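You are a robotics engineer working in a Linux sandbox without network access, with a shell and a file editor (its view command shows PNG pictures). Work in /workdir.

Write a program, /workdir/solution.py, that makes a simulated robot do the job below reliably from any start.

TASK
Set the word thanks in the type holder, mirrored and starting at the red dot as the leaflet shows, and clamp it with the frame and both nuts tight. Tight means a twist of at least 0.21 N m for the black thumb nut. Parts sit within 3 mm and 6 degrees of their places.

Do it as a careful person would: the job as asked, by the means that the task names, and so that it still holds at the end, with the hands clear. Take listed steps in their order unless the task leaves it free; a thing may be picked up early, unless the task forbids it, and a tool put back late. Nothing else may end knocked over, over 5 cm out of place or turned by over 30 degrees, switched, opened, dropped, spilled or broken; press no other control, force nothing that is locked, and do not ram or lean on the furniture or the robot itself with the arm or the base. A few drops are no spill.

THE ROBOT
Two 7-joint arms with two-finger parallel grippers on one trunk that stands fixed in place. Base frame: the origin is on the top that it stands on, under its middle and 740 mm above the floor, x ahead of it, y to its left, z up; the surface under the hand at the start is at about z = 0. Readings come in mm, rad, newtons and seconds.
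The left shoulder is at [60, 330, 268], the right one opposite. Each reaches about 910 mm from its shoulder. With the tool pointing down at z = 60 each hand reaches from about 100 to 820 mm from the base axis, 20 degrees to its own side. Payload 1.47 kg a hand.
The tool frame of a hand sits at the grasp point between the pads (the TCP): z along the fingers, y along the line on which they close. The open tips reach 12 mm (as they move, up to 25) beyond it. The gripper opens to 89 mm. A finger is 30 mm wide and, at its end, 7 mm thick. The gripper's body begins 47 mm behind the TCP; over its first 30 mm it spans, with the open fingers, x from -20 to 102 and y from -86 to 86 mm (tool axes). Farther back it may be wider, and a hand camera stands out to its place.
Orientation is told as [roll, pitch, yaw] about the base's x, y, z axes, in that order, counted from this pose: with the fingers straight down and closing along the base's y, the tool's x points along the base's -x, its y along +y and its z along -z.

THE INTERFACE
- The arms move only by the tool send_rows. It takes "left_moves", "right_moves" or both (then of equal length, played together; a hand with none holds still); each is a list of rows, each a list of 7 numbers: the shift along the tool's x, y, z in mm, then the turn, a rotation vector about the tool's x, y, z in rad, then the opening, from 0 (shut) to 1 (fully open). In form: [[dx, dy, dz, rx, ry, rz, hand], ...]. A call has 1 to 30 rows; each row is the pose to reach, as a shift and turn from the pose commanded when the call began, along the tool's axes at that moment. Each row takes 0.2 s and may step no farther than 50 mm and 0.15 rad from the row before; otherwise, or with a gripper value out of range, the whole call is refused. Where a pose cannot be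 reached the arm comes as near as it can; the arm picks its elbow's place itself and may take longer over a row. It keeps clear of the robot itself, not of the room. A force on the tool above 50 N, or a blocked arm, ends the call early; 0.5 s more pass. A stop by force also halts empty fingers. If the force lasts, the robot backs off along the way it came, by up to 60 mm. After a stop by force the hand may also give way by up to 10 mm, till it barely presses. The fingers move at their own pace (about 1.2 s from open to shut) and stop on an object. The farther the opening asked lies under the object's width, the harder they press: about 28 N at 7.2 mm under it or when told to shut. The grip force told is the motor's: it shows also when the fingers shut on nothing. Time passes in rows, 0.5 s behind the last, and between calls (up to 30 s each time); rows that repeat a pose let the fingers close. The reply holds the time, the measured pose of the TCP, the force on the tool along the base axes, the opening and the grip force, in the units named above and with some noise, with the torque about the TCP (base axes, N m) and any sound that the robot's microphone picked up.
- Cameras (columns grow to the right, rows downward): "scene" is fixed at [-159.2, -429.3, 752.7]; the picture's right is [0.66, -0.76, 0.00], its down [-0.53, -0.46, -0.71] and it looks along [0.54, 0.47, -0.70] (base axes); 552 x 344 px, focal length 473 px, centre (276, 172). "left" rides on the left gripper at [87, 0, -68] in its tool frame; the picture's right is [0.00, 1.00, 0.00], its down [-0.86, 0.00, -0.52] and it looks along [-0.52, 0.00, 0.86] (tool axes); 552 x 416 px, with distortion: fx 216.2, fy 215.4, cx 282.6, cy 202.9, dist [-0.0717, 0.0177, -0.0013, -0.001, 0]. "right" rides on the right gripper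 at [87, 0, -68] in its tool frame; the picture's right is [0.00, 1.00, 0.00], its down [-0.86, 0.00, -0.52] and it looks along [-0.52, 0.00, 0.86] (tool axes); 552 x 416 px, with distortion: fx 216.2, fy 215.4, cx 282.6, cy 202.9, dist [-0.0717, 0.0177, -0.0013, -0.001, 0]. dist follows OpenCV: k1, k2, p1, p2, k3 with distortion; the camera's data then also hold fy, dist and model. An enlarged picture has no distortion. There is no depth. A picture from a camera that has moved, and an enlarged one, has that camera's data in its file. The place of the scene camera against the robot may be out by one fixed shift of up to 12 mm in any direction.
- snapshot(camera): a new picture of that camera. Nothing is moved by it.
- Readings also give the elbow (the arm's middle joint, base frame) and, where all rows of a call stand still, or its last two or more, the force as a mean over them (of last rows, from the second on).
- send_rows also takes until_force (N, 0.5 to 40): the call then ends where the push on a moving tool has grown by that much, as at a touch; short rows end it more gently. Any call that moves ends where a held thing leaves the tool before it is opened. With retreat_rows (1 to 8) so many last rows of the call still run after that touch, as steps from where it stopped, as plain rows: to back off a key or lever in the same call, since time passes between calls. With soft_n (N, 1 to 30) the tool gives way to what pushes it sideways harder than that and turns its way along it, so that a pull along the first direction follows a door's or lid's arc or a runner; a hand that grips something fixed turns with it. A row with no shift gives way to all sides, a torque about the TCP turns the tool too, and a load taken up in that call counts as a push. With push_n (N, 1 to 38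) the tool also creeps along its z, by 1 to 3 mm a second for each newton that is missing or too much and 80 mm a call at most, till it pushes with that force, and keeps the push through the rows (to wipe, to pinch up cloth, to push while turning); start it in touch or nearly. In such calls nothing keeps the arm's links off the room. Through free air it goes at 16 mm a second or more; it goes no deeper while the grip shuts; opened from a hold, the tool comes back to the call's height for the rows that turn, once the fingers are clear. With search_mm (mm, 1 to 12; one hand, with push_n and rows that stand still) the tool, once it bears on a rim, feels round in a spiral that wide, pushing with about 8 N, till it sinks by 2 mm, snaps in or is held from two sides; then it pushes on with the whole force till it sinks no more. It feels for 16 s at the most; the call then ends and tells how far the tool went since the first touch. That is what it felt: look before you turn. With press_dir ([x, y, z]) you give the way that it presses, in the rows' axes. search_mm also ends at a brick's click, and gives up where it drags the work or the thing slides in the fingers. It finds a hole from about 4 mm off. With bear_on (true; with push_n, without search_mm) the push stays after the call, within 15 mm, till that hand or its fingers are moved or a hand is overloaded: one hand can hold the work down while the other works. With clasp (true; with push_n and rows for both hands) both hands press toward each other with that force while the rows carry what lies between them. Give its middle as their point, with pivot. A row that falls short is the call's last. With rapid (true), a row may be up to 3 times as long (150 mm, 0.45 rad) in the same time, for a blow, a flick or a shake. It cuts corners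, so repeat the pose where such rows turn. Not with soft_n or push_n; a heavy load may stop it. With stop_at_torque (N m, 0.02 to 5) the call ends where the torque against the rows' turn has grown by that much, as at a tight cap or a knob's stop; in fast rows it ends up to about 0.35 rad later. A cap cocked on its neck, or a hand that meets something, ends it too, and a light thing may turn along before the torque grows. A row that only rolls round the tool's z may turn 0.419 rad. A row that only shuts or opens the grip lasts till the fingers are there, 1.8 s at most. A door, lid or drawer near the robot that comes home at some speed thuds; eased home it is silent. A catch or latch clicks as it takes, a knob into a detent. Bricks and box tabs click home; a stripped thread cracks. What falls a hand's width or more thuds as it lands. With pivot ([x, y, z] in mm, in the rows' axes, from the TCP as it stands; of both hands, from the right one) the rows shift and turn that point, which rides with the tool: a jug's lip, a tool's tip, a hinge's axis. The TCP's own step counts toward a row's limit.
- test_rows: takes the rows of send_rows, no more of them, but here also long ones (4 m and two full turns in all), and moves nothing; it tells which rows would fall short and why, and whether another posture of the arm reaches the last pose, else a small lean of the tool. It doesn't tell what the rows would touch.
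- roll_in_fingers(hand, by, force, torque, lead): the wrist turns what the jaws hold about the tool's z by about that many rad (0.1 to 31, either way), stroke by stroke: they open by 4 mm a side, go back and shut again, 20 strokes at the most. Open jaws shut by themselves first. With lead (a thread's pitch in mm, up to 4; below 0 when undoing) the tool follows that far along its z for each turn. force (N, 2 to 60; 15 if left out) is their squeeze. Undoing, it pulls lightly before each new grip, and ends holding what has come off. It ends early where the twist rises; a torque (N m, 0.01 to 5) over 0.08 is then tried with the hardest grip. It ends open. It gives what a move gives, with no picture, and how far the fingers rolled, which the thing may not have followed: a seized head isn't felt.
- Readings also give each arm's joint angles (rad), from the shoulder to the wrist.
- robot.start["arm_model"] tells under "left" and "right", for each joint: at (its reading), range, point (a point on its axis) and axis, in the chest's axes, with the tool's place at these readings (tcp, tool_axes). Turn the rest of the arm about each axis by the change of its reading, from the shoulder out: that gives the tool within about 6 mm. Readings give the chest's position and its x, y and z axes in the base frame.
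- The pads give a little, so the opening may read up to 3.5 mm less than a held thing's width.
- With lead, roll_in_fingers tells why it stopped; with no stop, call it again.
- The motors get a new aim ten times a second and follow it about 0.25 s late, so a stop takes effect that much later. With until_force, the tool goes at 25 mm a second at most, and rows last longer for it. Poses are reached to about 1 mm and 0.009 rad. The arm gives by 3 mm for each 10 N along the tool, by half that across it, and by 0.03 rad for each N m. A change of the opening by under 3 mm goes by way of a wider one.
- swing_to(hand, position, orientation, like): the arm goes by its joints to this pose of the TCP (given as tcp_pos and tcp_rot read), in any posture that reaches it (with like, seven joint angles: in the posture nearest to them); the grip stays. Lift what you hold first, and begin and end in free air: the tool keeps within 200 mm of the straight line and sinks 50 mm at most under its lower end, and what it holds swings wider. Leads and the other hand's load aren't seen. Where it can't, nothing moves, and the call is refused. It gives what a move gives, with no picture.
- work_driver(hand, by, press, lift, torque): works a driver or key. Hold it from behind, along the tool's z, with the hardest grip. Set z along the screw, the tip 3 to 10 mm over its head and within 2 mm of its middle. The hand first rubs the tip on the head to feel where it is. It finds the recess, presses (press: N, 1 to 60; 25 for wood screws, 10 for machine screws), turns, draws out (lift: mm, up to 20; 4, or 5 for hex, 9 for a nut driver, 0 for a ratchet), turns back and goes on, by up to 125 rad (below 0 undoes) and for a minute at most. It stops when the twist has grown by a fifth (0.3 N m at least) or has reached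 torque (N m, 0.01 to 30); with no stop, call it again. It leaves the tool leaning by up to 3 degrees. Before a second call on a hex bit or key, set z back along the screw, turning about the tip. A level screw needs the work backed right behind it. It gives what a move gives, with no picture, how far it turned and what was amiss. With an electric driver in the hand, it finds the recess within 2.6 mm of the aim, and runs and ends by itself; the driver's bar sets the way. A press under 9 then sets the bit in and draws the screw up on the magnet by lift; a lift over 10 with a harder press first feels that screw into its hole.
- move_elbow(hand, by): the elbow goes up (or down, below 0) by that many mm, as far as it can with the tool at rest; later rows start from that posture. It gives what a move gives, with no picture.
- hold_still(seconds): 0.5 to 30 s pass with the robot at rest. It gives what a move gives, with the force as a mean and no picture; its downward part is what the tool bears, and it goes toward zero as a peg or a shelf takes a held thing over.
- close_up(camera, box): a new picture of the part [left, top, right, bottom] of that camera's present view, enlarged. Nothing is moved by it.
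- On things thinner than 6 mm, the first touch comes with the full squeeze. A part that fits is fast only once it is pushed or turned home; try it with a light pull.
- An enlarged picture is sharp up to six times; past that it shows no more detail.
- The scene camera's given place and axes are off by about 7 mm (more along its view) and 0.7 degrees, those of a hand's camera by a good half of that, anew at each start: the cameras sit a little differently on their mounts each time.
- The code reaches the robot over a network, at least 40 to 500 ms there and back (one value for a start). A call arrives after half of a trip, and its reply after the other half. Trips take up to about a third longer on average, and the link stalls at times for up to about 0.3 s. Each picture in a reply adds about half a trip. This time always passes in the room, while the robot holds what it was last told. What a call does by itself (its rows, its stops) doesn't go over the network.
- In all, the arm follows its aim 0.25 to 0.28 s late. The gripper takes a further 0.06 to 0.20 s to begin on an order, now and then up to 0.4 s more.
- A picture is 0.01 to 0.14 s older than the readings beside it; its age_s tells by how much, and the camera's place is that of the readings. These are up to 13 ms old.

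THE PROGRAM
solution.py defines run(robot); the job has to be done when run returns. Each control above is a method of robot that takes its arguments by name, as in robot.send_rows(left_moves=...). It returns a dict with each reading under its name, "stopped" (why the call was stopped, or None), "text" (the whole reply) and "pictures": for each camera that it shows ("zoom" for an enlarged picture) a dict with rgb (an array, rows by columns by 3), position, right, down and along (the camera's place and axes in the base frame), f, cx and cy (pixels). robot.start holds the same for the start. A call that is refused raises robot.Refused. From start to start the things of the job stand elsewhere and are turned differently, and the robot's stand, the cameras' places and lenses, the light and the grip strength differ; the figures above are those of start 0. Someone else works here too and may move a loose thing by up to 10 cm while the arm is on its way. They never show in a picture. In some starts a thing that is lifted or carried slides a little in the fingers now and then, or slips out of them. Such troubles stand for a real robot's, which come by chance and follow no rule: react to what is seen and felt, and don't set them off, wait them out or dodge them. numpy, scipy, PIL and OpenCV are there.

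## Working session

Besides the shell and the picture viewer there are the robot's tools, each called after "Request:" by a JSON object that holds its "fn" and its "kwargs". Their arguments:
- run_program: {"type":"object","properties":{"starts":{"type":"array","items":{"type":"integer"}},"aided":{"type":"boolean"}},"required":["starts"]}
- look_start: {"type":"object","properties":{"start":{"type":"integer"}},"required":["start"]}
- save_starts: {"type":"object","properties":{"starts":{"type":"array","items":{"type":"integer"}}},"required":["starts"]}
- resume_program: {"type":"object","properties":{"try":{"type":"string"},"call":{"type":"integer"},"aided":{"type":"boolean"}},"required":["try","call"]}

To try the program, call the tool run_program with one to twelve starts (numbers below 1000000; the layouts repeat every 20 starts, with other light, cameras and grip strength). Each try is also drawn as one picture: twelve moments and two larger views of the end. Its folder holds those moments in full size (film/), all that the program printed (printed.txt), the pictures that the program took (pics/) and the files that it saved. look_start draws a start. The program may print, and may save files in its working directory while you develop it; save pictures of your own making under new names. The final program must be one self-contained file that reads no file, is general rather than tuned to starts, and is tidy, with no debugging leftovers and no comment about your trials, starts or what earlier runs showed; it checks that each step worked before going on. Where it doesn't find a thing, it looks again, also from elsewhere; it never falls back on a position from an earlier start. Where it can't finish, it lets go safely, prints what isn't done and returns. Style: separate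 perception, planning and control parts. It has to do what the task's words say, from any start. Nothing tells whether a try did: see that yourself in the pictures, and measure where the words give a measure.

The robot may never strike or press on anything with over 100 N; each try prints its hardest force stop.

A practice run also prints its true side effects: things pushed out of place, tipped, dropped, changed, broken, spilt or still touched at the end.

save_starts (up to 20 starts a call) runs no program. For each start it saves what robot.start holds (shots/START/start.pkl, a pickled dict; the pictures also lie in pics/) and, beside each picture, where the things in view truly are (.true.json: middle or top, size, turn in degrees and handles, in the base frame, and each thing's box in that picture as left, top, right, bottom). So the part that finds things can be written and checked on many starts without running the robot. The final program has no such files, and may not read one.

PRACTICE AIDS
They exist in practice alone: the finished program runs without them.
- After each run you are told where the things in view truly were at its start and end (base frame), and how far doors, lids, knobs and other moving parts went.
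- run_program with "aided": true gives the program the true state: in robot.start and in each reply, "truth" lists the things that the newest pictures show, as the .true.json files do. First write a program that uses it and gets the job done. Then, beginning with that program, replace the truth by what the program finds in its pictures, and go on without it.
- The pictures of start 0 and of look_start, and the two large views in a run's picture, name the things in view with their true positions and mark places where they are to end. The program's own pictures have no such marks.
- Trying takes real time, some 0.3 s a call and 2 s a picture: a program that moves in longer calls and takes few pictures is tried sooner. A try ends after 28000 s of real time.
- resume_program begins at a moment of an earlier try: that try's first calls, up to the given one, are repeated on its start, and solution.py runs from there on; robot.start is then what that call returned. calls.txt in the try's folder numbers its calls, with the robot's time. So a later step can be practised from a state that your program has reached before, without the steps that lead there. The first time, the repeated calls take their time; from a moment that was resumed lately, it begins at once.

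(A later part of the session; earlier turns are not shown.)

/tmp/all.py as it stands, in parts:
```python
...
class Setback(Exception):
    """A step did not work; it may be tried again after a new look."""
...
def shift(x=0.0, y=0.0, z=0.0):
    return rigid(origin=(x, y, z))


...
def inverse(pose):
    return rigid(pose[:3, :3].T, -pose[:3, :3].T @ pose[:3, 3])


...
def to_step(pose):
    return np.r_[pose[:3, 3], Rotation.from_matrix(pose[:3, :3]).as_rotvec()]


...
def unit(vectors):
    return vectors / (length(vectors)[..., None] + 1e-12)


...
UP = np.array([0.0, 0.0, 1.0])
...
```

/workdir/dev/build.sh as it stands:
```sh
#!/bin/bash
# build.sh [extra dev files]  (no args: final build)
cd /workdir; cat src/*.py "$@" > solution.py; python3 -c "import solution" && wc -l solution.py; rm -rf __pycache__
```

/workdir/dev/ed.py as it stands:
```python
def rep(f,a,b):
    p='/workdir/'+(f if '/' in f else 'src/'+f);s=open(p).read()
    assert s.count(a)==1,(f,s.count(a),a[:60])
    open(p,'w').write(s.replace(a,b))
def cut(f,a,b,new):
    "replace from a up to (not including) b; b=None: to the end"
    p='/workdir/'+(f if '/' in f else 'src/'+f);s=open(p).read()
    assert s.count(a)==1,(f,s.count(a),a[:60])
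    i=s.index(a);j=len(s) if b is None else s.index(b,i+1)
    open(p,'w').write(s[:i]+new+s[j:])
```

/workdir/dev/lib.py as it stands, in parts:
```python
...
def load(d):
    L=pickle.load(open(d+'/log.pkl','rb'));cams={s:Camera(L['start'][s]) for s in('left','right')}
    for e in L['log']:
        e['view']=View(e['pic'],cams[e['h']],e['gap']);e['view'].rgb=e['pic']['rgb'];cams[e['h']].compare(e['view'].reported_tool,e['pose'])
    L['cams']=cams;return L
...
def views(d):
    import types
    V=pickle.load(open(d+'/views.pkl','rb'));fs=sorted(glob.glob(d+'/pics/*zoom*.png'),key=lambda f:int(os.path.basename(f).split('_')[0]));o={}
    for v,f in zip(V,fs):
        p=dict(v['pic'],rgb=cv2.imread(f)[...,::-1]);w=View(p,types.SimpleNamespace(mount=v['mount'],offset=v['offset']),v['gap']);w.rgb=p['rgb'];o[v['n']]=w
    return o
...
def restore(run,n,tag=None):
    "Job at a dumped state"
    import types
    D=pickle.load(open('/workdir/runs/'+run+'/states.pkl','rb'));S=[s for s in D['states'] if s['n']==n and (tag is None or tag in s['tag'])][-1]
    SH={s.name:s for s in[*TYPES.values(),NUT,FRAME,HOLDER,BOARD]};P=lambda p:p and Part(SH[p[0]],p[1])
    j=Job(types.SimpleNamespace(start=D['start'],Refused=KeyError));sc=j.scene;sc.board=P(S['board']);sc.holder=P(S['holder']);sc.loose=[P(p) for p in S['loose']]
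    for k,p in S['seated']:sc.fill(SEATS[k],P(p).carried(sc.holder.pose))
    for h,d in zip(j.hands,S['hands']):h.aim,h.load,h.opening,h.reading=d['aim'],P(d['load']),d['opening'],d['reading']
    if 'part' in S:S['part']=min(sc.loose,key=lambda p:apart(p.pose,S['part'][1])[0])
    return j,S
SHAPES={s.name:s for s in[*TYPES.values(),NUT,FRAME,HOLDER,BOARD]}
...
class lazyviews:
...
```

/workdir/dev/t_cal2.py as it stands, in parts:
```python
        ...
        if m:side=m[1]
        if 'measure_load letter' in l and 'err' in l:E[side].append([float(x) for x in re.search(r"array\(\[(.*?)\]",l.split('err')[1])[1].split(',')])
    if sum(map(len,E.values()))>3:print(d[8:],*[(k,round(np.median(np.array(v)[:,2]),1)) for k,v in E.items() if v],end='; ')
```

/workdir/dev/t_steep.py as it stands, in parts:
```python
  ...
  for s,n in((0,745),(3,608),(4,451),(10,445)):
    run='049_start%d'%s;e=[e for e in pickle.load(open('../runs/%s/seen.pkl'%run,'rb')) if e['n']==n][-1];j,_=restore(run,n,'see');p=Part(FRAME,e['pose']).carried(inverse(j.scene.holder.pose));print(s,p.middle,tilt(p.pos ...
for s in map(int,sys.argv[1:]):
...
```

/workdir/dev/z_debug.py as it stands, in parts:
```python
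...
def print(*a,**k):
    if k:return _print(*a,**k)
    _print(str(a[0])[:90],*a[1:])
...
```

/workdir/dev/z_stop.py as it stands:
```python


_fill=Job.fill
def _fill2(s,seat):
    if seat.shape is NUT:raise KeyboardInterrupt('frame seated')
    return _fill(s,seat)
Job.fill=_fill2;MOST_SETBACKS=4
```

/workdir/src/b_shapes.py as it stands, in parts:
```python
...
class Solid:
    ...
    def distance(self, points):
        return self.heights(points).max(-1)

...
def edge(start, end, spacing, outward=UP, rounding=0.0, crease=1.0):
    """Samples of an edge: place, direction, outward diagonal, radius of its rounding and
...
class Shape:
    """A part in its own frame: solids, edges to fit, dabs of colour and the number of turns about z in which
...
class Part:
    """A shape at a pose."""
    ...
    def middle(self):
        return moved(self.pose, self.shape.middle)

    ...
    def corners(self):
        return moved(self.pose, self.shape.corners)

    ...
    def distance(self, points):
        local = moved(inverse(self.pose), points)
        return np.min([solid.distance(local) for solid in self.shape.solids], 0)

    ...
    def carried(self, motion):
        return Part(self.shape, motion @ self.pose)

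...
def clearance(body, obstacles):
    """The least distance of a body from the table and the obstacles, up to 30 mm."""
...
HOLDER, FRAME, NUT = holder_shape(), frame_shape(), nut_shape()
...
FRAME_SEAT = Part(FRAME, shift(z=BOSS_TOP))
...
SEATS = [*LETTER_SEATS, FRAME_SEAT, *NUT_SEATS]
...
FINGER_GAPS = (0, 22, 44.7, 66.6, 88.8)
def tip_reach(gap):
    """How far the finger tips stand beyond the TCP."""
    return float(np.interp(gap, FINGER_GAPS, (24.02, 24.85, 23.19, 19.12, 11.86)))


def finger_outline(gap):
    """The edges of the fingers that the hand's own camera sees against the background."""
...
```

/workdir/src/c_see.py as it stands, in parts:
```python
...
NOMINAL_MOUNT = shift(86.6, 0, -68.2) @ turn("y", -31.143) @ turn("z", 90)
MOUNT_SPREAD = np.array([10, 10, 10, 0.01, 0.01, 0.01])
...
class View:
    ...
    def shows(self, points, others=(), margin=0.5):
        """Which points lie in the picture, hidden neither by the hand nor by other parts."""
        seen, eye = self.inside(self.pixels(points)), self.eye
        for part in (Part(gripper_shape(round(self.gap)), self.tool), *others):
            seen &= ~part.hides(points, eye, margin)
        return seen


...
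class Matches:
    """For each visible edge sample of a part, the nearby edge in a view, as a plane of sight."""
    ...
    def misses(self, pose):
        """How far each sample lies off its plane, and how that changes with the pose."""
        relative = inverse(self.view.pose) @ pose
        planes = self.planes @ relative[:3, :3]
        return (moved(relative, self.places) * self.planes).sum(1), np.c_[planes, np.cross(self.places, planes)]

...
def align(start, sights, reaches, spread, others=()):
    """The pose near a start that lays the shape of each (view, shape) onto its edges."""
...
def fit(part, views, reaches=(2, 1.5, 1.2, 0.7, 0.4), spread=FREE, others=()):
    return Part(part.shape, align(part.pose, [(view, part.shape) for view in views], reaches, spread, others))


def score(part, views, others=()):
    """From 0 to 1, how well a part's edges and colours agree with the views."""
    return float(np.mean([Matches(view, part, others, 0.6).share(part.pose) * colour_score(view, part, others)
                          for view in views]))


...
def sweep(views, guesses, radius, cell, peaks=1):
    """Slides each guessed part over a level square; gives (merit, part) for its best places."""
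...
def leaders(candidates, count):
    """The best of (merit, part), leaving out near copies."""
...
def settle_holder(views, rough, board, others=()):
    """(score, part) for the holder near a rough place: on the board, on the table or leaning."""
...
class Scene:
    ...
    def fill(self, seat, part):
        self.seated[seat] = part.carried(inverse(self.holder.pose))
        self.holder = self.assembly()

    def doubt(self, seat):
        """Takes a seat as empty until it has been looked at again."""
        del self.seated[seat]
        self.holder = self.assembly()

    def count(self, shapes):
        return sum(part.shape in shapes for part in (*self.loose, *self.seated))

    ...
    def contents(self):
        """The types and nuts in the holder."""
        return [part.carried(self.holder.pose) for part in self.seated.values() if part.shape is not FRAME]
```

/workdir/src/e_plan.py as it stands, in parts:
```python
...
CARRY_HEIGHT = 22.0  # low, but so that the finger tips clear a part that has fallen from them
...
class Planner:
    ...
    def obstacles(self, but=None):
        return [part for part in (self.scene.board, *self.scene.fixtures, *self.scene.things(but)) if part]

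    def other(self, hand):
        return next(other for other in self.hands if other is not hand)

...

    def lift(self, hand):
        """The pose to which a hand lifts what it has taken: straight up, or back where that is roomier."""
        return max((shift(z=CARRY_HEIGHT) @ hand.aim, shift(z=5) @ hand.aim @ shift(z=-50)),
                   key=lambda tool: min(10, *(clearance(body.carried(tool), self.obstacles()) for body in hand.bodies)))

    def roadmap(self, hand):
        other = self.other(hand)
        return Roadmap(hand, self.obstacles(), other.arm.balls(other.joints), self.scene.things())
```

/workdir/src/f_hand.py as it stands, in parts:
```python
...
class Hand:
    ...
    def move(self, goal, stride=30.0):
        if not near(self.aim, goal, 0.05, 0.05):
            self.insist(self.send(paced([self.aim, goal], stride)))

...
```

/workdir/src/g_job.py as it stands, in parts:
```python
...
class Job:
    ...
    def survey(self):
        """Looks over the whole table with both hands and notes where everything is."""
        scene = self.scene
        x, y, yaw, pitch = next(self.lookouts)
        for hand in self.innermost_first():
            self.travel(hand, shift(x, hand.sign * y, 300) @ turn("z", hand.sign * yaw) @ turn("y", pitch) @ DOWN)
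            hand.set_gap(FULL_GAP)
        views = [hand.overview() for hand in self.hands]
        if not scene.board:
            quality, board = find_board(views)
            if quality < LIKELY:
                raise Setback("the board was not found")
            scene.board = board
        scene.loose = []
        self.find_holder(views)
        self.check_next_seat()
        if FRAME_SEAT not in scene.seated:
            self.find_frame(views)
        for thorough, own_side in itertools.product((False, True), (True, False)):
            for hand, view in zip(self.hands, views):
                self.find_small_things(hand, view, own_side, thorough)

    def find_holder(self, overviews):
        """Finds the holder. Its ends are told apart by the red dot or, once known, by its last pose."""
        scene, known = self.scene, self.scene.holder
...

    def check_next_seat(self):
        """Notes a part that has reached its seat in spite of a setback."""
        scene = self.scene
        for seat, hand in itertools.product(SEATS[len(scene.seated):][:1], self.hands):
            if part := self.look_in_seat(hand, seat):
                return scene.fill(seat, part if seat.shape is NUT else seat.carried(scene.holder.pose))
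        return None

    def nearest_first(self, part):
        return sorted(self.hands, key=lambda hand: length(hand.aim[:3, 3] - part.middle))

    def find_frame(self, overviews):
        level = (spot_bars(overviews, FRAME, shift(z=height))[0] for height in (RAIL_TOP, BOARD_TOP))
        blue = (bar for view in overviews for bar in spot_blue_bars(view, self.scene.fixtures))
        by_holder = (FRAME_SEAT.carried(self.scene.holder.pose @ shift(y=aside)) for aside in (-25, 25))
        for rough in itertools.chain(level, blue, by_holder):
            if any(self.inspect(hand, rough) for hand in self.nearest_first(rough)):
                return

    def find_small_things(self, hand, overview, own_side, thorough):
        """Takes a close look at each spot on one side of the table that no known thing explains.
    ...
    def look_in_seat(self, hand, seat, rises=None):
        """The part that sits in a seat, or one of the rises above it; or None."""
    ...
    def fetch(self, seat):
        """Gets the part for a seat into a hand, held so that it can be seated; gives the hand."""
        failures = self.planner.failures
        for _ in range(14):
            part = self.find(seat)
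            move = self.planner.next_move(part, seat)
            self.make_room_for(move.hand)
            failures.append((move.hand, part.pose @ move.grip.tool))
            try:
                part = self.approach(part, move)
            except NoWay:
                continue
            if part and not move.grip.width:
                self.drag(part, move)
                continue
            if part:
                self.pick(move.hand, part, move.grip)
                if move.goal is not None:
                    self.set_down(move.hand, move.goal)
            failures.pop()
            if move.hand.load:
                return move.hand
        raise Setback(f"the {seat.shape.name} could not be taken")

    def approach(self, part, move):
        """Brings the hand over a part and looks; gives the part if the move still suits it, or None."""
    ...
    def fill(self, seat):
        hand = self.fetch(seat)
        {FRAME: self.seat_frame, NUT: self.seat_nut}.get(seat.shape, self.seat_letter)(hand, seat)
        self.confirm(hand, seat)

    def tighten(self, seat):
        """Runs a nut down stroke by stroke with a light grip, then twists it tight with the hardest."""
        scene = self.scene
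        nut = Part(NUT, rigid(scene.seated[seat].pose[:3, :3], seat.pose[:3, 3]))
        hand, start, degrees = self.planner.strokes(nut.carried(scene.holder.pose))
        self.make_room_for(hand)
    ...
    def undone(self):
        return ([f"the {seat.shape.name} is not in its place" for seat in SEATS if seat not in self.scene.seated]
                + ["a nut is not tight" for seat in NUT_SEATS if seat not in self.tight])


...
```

View /workdir/dev/m.png

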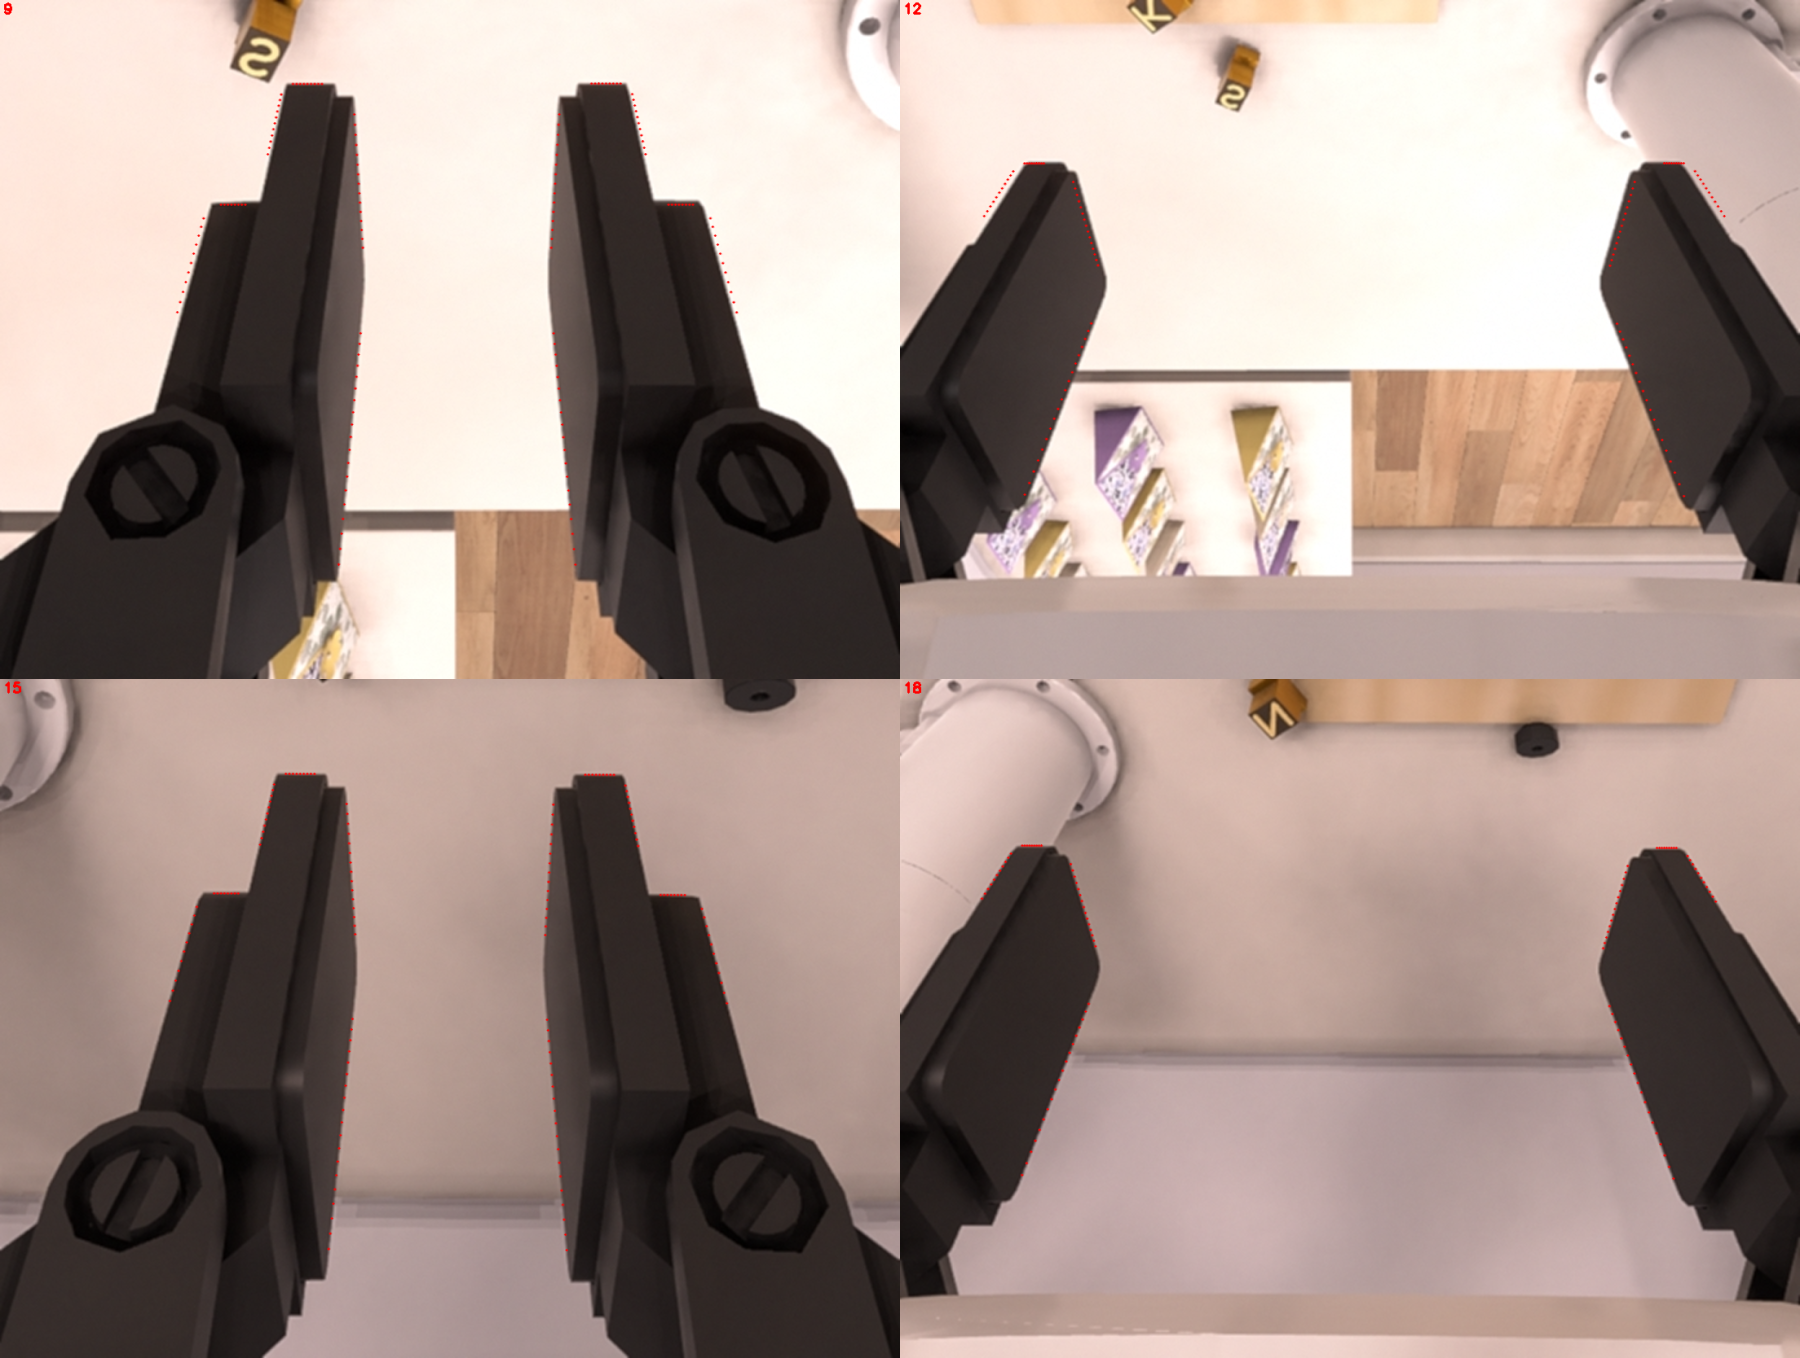

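```bash
cd /workdir/dev; cat > t_cal4.py <<'E'
from lib import *
import time,re
def cal2(finger_views):
    view = finger_views[0]
    guesses = [Part(finger_outline(view.gap), shift(z=height) @ view.tool) for height in range(-12, 13, 2)]
    fingers = leaders(sweep([view], guesses, 16, 0.4), 1)[0]
    sights = [(view, finger_outline(view.gap)) for view in finger_views]
    sight=unit(fingers.middle-view.eye)
    poses=[align(shift(*d*sight)@fingers.pose, sights, (1,1, 1, 0.6, 0.4), MOUNT_SPREAD) for d in range(-6,7,3)]
    pose=max(poses,key=lambda p:sum(score(Part(s,p),[v]) for v,s in sights))
    view.camera.mount = inverse(pose) @ view.pose
for d in sorted(glob.glob('../runs/0[34]*'))[int(sys.argv[1])::2]:
    if not os.path.exists(d+'/views.pkl') or not os.path.exists(d+'/log.txt') or 'resumed' in open(d+'/log.txt').readline():continue
    V=lazyviews(d[8:]);ns=sorted(V.E)
    if len(ns)<6:continue
    for k in(0,1):
        vs=[V[n] for n in ns[2*k:2*k+2]];vs[0].camera=c=vs[1].camera;old=c.mount=V.E[ns[4+k]]['mount']
        S=lambda:np.array([score(Part(finger_outline(v.gap),v.tool),[v]) for v in vs])
        a=S();c.mount=NOMINAL_MOUNT;t=time.process_time();cal2(vs);b=S();ch=to_step(inverse(old)@c.mount)*[1,1,1,57,57,57]
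        if min(*a,*b)<0.9 or abs(ch).max()>0.25:print(d[8:],k,a,b,ch,'%.1f'%(time.process_time()-t),flush=True)
        else:print('.',end='')
E
(python3 t_cal4.py 0 > o1.txt & python3 t_cal4.py 1 > o2.txt; wait); cat o1.txt o2.txt
```

```text
.031_start53 1 [0.88 0.97] [0.88 0.97] [ 0.01  0.   -0.    0.   -0.    0.  ] 0.3
......032_start66 0 [0.95 0.63] [0.95 0.63] [ 0.   -0.01  0.01 -0.    0.    0.  ] 0.3
..032_start69 1 [0.88 0.97] [0.88 0.97] [ 0.01 -0.05  0.02 -0.02 -0.    0.01] 0.3
.......035_start60 1 [0.97 0.87] [0.97 0.87] [-0.    0.01 -0.    0.01  0.   -0.  ] 0.2
...035_start68 1 [0.86 0.97] [0.86 0.97] [-0.04 -0.01  0.01 -0.01  0.02 -0.01] 0.4
...........039_start105 1 [0.93 0.67] [0.93 0.67] [-0.  0.  0.  0.  0. -0.] 0.2
039_start107 0 [0.89 0.97] [0.89 0.97] [-0.    0.01 -0.01  0.01  0.   -0.  ] 0.2
..039_start113 1 [0.68 0.65] [0.69 0.65] [-0.04 -0.    0.01 -0.    0.01 -0.  ] 0.3
039_start115 0 [0.98 0.96] [0.7  0.57] [ 0.21 -0.65  1.23  0.08 -0.11 -0.  ] 0.3
039_start115 1 [0.96 0.88] [0.96 0.88] [ 0.  0.  0. -0. -0.  0.] 0.2
........046_start129 0 [0.96 0.39] [0.97 0.41] [ 0.02 -0.05 -0.   -0.02 -0.    0.01] 0.3
.......049_start10 0 [0.88 0.8 ] [0.88 0.8 ] [-0.  0. -0.  0.  0. -0.] 0.2
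...049_start2 0 [0.83 0.17] [0.82 0.17] [-0.11  0.05  0.02  0.03  0.05 -0.01] 0.3
..............032_start68 1 [0.71 0.97] [0.72 0.97] [-0.78 -0.09  0.04 -0.05  0.29 -0.1 ] 0.4
032_start71 0 [0.96 0.89] [0.96 0.88] [-0.01 -0.02  0.01 -0.01  0.    0.  ] 0.3
.032_start77 0 [0.74 0.55] [0.74 0.55] [-0.01 -0.    0.   -0.    0.01  0.01] 0.3
............035_start77 1 [0.97 0.43] [0.97 0.26] [-0.52  0.15  0.3   0.06  0.25 -0.06] 0.2
...................046_start121 1 [0.98 0.72] [0.98 0.71] [ 0.   -0.01 -0.   -0.   -0.    0.  ] 0.3
................049_start3 0 [0.75 0.97] [0.75 0.97] [ 0.01  0.01  0.    0.   -0.01  0.  ] 0.2
.....
```

```bash
cd /workdir/dev; cat > t_cal5.py <<'E'
from lib import *
import time,re
def outline(gap,e):
    pad, tip = gap / 2 + np.interp(gap, FINGER_GAPS, (-0.92, 0.24, 0.53, 0.71, 0.81)), tip_reach(gap)
    lines = [((14.93, 2.7, 1.27+e), (14.93, 6.3, 1.27+e), 0.4), ((14.93, 6.97-e, 2.3), (14.93, 6.97-e, 13), 1),
             ((-11, e, 0), (11, e, 0), 1.5), ((-15.99, e, 6), (-15.99, e, 35), 1.5)]
    if gap < 30:
        lines += [((6.65, 10, 10.32+e), (6.65, 13, 10.32+e), 0.4), ((6.65, 14.09-e, 11.3), (6.65, 14.09-e, 25), 1.2)]
    return Shape("fingers", [], [edge(*[(x, side * (pad + out), tip - back) for x, out, back in ends], spacing)
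                                 for *ends, spacing in lines for side in (-1, 1)])
def first(view):
    guesses = [Part(finger_outline(view.gap), shift(z=height) @ view.tool) for height in range(-12, 13, 2)]
    return leaders(sweep([view], guesses, 16, 0.4), 1)[0].pose
def misfit(p,sights):
    o=0
    for v,s in sights:
        m=Matches(v,Part(s,p),(),0.8);o+=np.mean(np.minimum(abs(m.misses(p)[0]),0.4))
    return o
def calB(vs,gaps=(0,)):
    p0=first(vs[0]);R=[]
    for e in np.arange(-0.5,1.6,0.25):
      for g in gaps:
        sights=[(v,outline(v.gap+g*(v.gap<30),e*120/v.focal)) for v in vs];p=align(p0,sights,(1.5,1,1,0.6),MOUNT_SPREAD);R.append((misfit(p,sights),p,e,g))
    b=min(R,key=itemgetter(0));vs[0].camera.mount=inverse(b[1])@vs[0].pose;return b[0],b[2],b[3]
def calC(vs):
    vs[0].camera.mount=inverse(align(first(vs[0]),[(v,finger_outline(v.gap)) for v in vs],(1.5,1.5,1.5),MOUNT_SPREAD))@vs[0].pose;return 0,0,0
out=[]
for d in sorted(glob.glob('../runs/0[34]*'))[int(sys.argv[1])::2]:
    if not os.path.exists(d+'/views.pkl') or not os.path.exists(d+'/log.txt') or 'resumed' in open(d+'/log.txt').readline():continue
    V=lazyviews(d[8:]);ns=sorted(V.E)
    if len(ns)<6:continue
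    S=pickle.load(open(d+'/seen.pkl','rb'));D=pickle.load(open(d+'/states.pkl','rb'))['states']
    for k in(0,1):
        vs=[V[n] for n in ns[2*k:2*k+2]];vs[0].camera=c=vs[1].camera;old=V.E[ns[4+k]]['mount'];M=[old];info=[]
        hov=[(a,b) for a,b in zip(S,S[1:]) if a['who']=='measure_load' and b['who']=='measure' and 'letter' in a['name'] and np.allclose(b['mount'],old)][:3]
        if not hov:continue
        for f in(calB,partial(calB,gaps=(-.6,-.3,0,.3,.6)),calC):c.mount=NOMINAL_MOUNT;info.append(f(vs));M.append(c.mount)
        Q=[];Z=[]
        for a,b in hov:
            n=[s['n'] for s in D if s['tag']=='plan' and s['n']<b['n']][-1];j,_=restore(d[8:],n,'plan');sc=j.scene;v=V[b['n']];q=[];z=[]
            for m in M:
                v.camera.mount=m;oth=[Part(SHAPES[a['name']],a['pose'])];qq,h=settle_holder([v],Part(sc.holder.shape,b['pose']),sc.board,oth);q.append(qq)
                z.append(fit(h,[v],others=oth).middle[2]-h.middle[2])
            Q.append(q);Z.append(z)
        out.append((d[8:],k,np.mean(Q,0),np.mean(Z,0),info))
pickle.dump(out,open('P%s.pkl'%sys.argv[1],'wb'))
E
(python3 t_cal5.py 0 > o1.txt & python3 t_cal5.py 1 > o2.txt; wait); python3 - <<'E'
import pickle,numpy as np
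np.set_printoptions(precision=2,suppress=True,linewidth=170)
o=pickle.load(open('P0.pkl','rb'))+pickle.load(open('P1.pkl','rb'));Q=np.array([r[2] for r in o]);Z=np.array([r[3] for r in o])
print(len(o),Q.mean(0).round(3).tolist(),np.percentile(Q,5,axis=0),Q.min(0),Z.mean(0),Z.std(0),abs(Z).max(0))
for r in sorted(o,key=lambda r:r[2].min())[:14]:print(r[0],r[1],r[2],r[3],np.array(r[4][:2]).ravel())
I=np.array([r[4] for r in o]);print(I.mean(0),I.std(0))
E
```

```text
105 [0.796, 0.793, 0.795, 0.79] [0.71 0.71 0.71 0.7 ] [0.47 0.5  0.49 0.62] [-0.52 -0.58 -0.56 -0.57] [0.63 0.63 0.62 0.68] [2.41 2.52 2.5  2.57]
049_start2 0 [0.47 0.5  0.49 0.64] [-2.12 -2.52 -2.1  -2.4 ] [ 0.31  1.    0.    0.21  1.   -0.6 ]
039_start115 0 [0.7  0.67 0.74 0.62] [-0.58 -0.88 -0.4  -2.06] [ 0.32  0.25  0.    0.23 -0.25  0.3 ]
046_start128 0 [0.78 0.77 0.77 0.66] [-0.15 -0.41 -0.41 -1.52] [ 0.21 -0.25  0.    0.21 -0.25  0.  ]
049_start9 0 [0.69 0.68 0.72 0.66] [-1.14 -1.47 -0.96 -1.69] [0.23 0.25 0.   0.19 0.   0.3 ]
049_start8 0 [0.67 0.68 0.68 0.67] [-0.93 -1.03 -1.03 -0.94] [ 0.05 -0.25  0.    0.05 -0.25  0.  ]
034_start87 0 [0.7  0.71 0.73 0.7 ] [-0.3  -0.41 -0.39 -0.36] [ 0.13 -0.25  0.    0.08 -0.25  0.3 ]
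049_start1 0 [0.73 0.76 0.77 0.7 ] [-0.84 -0.9  -0.89 -0.8 ] [ 0.18 -0.25  0.    0.06 -0.25  0.3 ]
039_start114 0 [0.71 0.73 0.72 0.7 ] [0.25 0.36 0.23 0.25] [ 0.1  -0.25  0.    0.09 -0.25 -0.3 ]
036_start80 0 [0.71 0.72 0.72 0.7 ] [-0.45 -0.52 -0.52 -0.44] [ 0.12 -0.25  0.    0.12 -0.25  0.  ]
046_start136 0 [0.72 0.72 0.72 0.71] [-1.5  -1.57 -1.57 -1.29] [0.19 0.   0.   0.19 0.   0.  ]
046_start120 0 [0.72 0.71 0.72 0.71] [-0.34 -0.34 -0.3  -0.34] [ 0.12  0.    0.    0.09 -0.25  0.3 ]
035_start63 1 [0.71 0.71 0.71 0.71] [-0.98 -0.98 -0.98 -1.01] [0.08 0.   0.   0.08 0.   0.  ]
036_start88 1 [0.71 0.71 0.71 0.71] [-0.39 -0.73 -0.73 -0.8 ] [0.16 0.25 0.   0.16 0.25 0.  ]
039_start105 0 [0.71 0.71 0.71 0.71] [-1.08 -1.1  -1.1  -1.1 ] [0.08 0.   0.   0.08 0.   0.  ]
[[ 0.14 -0.12  0.  ]
 [ 0.1  -0.15  0.07]
 [ 0.    0.    0.  ]] [[0.06 0.2  0.  ]
 [0.05 0.2  0.23]
 [0.   0.   0.  ]]
```

```bash
cd /workdir; python3 - <<'E'
exec(open('/workdir/dev/ed.py').read())
cut('e_plan.py','''    def lift(self, hand):''','''    def roadmap(''','''    def lift(self, hand):
        """The pose to which a hand lifts what it has taken: straight up, or aslant where that is roomier.
        A small part may go back along the tool; the frame goes square to its face, so that it hooks no letter."""
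        def room(step):
            tools = [shift(*share * step) @ hand.aim for share in shares]
            return sum(min(10, *(clearance(body.carried(tool), self.obstacles()) for body in hand.bodies))
                       for tool in tools)

        if hand.load.shape is FRAME:
            aslant, shares = CARRY_HEIGHT * hand.source[:3, 2], (0.2, 0.4, 0.6, 1)
        else:
            aslant, shares = 5 * UP - 50 * hand.aim[:3, 2], (1,)
        return shift(*max((CARRY_HEIGHT * UP, aslant), key=room)) @ hand.aim

''')
rep('g_job.py','''                self.find_small_things(hand, view, own_side, thorough)
''','''                self.find_small_things(hand, view, own_side, thorough)
        if FRAME_SEAT not in scene.seated:
            self.check_letters(views)
''')
cut('g_job.py','''    def check_next_seat(self):''','''    def nearest_first''','''    def check_next_seat(self):
        """Notes a part that has reached its seat in spite of a setback."""
        scene = self.scene
        for seat, hand in itertools.product(scene.empty_seats()[:1], self.hands):
            if part := self.look_in_seat(hand, seat):
                return scene.fill(seat, part if seat.shape is NUT else seat.carried(scene.holder.pose))
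        return None

    def check_letters(self, overviews):
        """Makes sure that no letter has been knocked out of its seat, where nothing loose hides it."""
        scene = self.scene
        for seat in scene.seated:
            face = seat.carried(scene.holder.pose).corners[1::2]
            if (any(view.shows(face, scene.loose, 3).all() for view in overviews)
                    and not any(self.look_in_seat(hand, seat) for hand in self.hands)):
                scene.doubt(seat)
                raise Setback(f"the {seat.shape.name} has left its place")

''')
rep('c_see.py','''    def count(self, shapes):''','''    def empty_seats(self):
        return [seat for seat in SEATS if seat not in self.seated]

    def count(self, shapes):''')
rep('g_job.py','''for seat in SEATS if seat not in self.scene.seated]
                + [''','''for seat in self.scene.empty_seats()]
                + [''')
rep('g_job.py','''            if move.hand.load:
                return move.hand
''','''            if move.hand.load:
                return move.hand
            if part and any(other.distance(part.cloud).min() < 10 for other in self.scene.contents()):
                self.survey()
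''')
rep('g_job.py','''        {FRAME: self.seat_frame, NUT: self.seat_nut}.get(seat.shape, self.seat_letter)(hand, seat)
''','''        try:
            {FRAME: self.seat_frame, NUT: self.seat_nut}.get(seat.shape, self.seat_letter)(hand, seat)
        except Setback:
            if hand.load:
                rest_of_way = seat.carried(self.scene.holder.pose).middle - hand.load.carried(hand.aim).middle
                self.planner.failures.append((hand, shift(*rest_of_way) @ hand.aim))
            raise
''')
E
grep -n "def fetch" -A32 src/g_job.py; cat dev/z_drop.py
```

```text
251:    def fetch(self, seat):
252-        """Gets the part for a seat into a hand, held so that it can be seated; gives the hand."""
253-        failures = self.planner.failures
254-        for _ in range(14):
255-            part = self.find(seat)
256-            move = self.planner.next_move(part, seat)
257-            self.make_room_for(move.hand)
258-            failures.append((move.hand, part.pose @ move.grip.tool))
259-            try:
260-                part = self.approach(part, move)
261-            except NoWay:
262-                continue
263-            if part and not move.grip.width:
264-                self.drag(part, move)
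265-                continue
266-            if part:
267-                self.pick(move.hand, part, move.grip)
268-                if move.goal is not None:
269-                    self.set_down(move.hand, move.goal)
270-            failures.pop()
271-            if move.hand.load:
272-                return move.hand
273-            if part and any(other.distance(part.cloud).min() < 10 for other in self.scene.contents()):
274-                self.survey()
275-        raise Setback(f"the {seat.shape.name} could not be taken")
276-
277-    def approach(self, part, move):
278-        """Brings the hand over a part and looks; gives the part if the move still suits it, or None."""
279-        hand, grip = move.hand, move.grip
280-        hand.set_gap(grip.width + FINGER_PLAY)
281-        self.travel(hand, part.pose @ grip.tool @ shift(z=-STAND_OFF))
282-        seen = self.inspect(hand, part)
283-        suits = (seen and abs(seen.shape.corners - part.shape.corners).max() < 1 and near(seen.pose, part.pose, 6, 10)


# ---- injected drops (development) ----
_CALM=[(209,-113),(239,105),(220,-23)];_send=Hand.send;_DR=dict(done=set(),rng=None)
def _dsend(h,poses,**o):
    j=_J[0];rng=_DR['rng']=_DR['rng'] or np.random.default_rng(int(abs(j.robot.start['left_tcp_pos'][0]*1000+j.robot.start['right_force'][0]*77)))
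    key=len(j.scene.seated);who=[f.name for f in _tb.extract_stack()]
    if h.load and not o and key>=_FIRST and key not in _DR['done'] and 'hover' in who and min(length(j.scene.holder.middle[:2]-c) for c in _CALM)>9:
        H=j.scene.holder;lim=_DR.setdefault(key,rng.choice([-1,25,45,70,110],p=[0,.3,.3,.25,.15]))
        seat=SEATS[key].carried(H.pose).middle
        for k,p in enumerate(poses):
            if length((h.load.carried(p).middle-seat)[:2])<lim:
                _DR['done'].add(key);_send(h,poses[:k+1]);_log(_N[0],'SETBACK inject',h.load.shape.name,moved(inverse(H.pose),h.load.carried(p).middle))
                keep,load=h.opening,h.load;h.load=None;h.opening=h.gap+3.5;_send(h,[h.aim]);h.opening=keep;_send(h,[h.aim]);h.load=load
                return _send(h,[h.aim])
    return _send(h,poses,**o)
Hand.send=_dsend;_FIRST=6;MOST_SETBACKS=6;_LIMIT=4500
```

```bash
cd /workdir; dev/build.sh dev/z_debug.py dev/z_resume.py dev/z_stop.py
```

```text
2326 solution.py
```

Request:
{"fn": "resume_program", "kwargs": {"try": "049_start4", "call": 251, "aided": true}}

```text
start 4: the program ran to its end; ended at 1187 s after 386 calls; force stops 0; side effects: none; picture: runs/051_start4/film.png
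truly, at the start (base frame, mm): type holder middle [379.0, -21.0, 30.0], turned 93.0 degrees; letter t type middle [431.0, 133.0, 25.0], turned -53.0 degrees; letter h type middle [243.0, -215.0, 25.0], turned -27.0 degrees; letter a type middle [274.0, 74.0, 25.0], turned -103.0 degrees; letter n type middle [235.0, -275.0, 25.0], turned -114.0 degrees; letter k type middle [395.0, 186.0, 25.0], turned -29.0 degrees; letter s type middle [281.0, 239.0, 25.0], turned -131.0 degrees; blue clamp frame middle [459.0, -14.0, 21.0], turned -90.0 degrees; black thumb nut middle [433.0, -214.0, 15.0], turned 166.0 degrees; black thumb nut middle [416.0, -387.0, 7.0], turned 99.0 degrees; leaflet middle [641.0, -1.0, 133.0], turned -90.0 degrees; type project board middle [374.0, -14.0, 9.0], turned -90.0 degrees
truly, at the end (base frame, mm): type holder middle [379.0, -21.0, 30.0], turned 93.0 degrees; letter t type middle [376.0, 32.0, 37.0], turned 93.0 degrees; letter h type middle [377.0, 11.0, 37.0], turned -87.0 degrees; letter a type middle [379.0, -13.0, 37.0], turned 93.0 degrees; letter n type middle [380.0, -34.0, 37.0], turned 93.0 degrees; letter k type middle [381.0, -55.0, 37.0], turned 93.0 degrees; letter s type middle [383.0, -73.0, 37.0], turned 93.0 degrees; blue clamp frame middle [389.0, -19.0, 46.0], turned -87.0 degrees; black thumb nut middle [433.0, -214.0, 15.0], turned 166.0 degrees; black thumb nut middle [416.0, -387.0, 7.0], turned 99.0 degrees; type project board middle [374.0, -14.0, 9.0], turned -90.0 degrees
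Setback: the letter H has left its place.
Setback: the letter A has left its place.
Setback: the letter N has left its place.
Setback: the letter K has left its place.
Setback: the letter S has left its place.
Setback: no hand can reach the seat of the letter A.
Setback: the letter H has left its place.
Setback: the letter A has left its place.
Setback: the letter T has left its place.
Setback: the holder with its red dot was not found.
CRASH KeyboardInterrupt('dev time limit')
```

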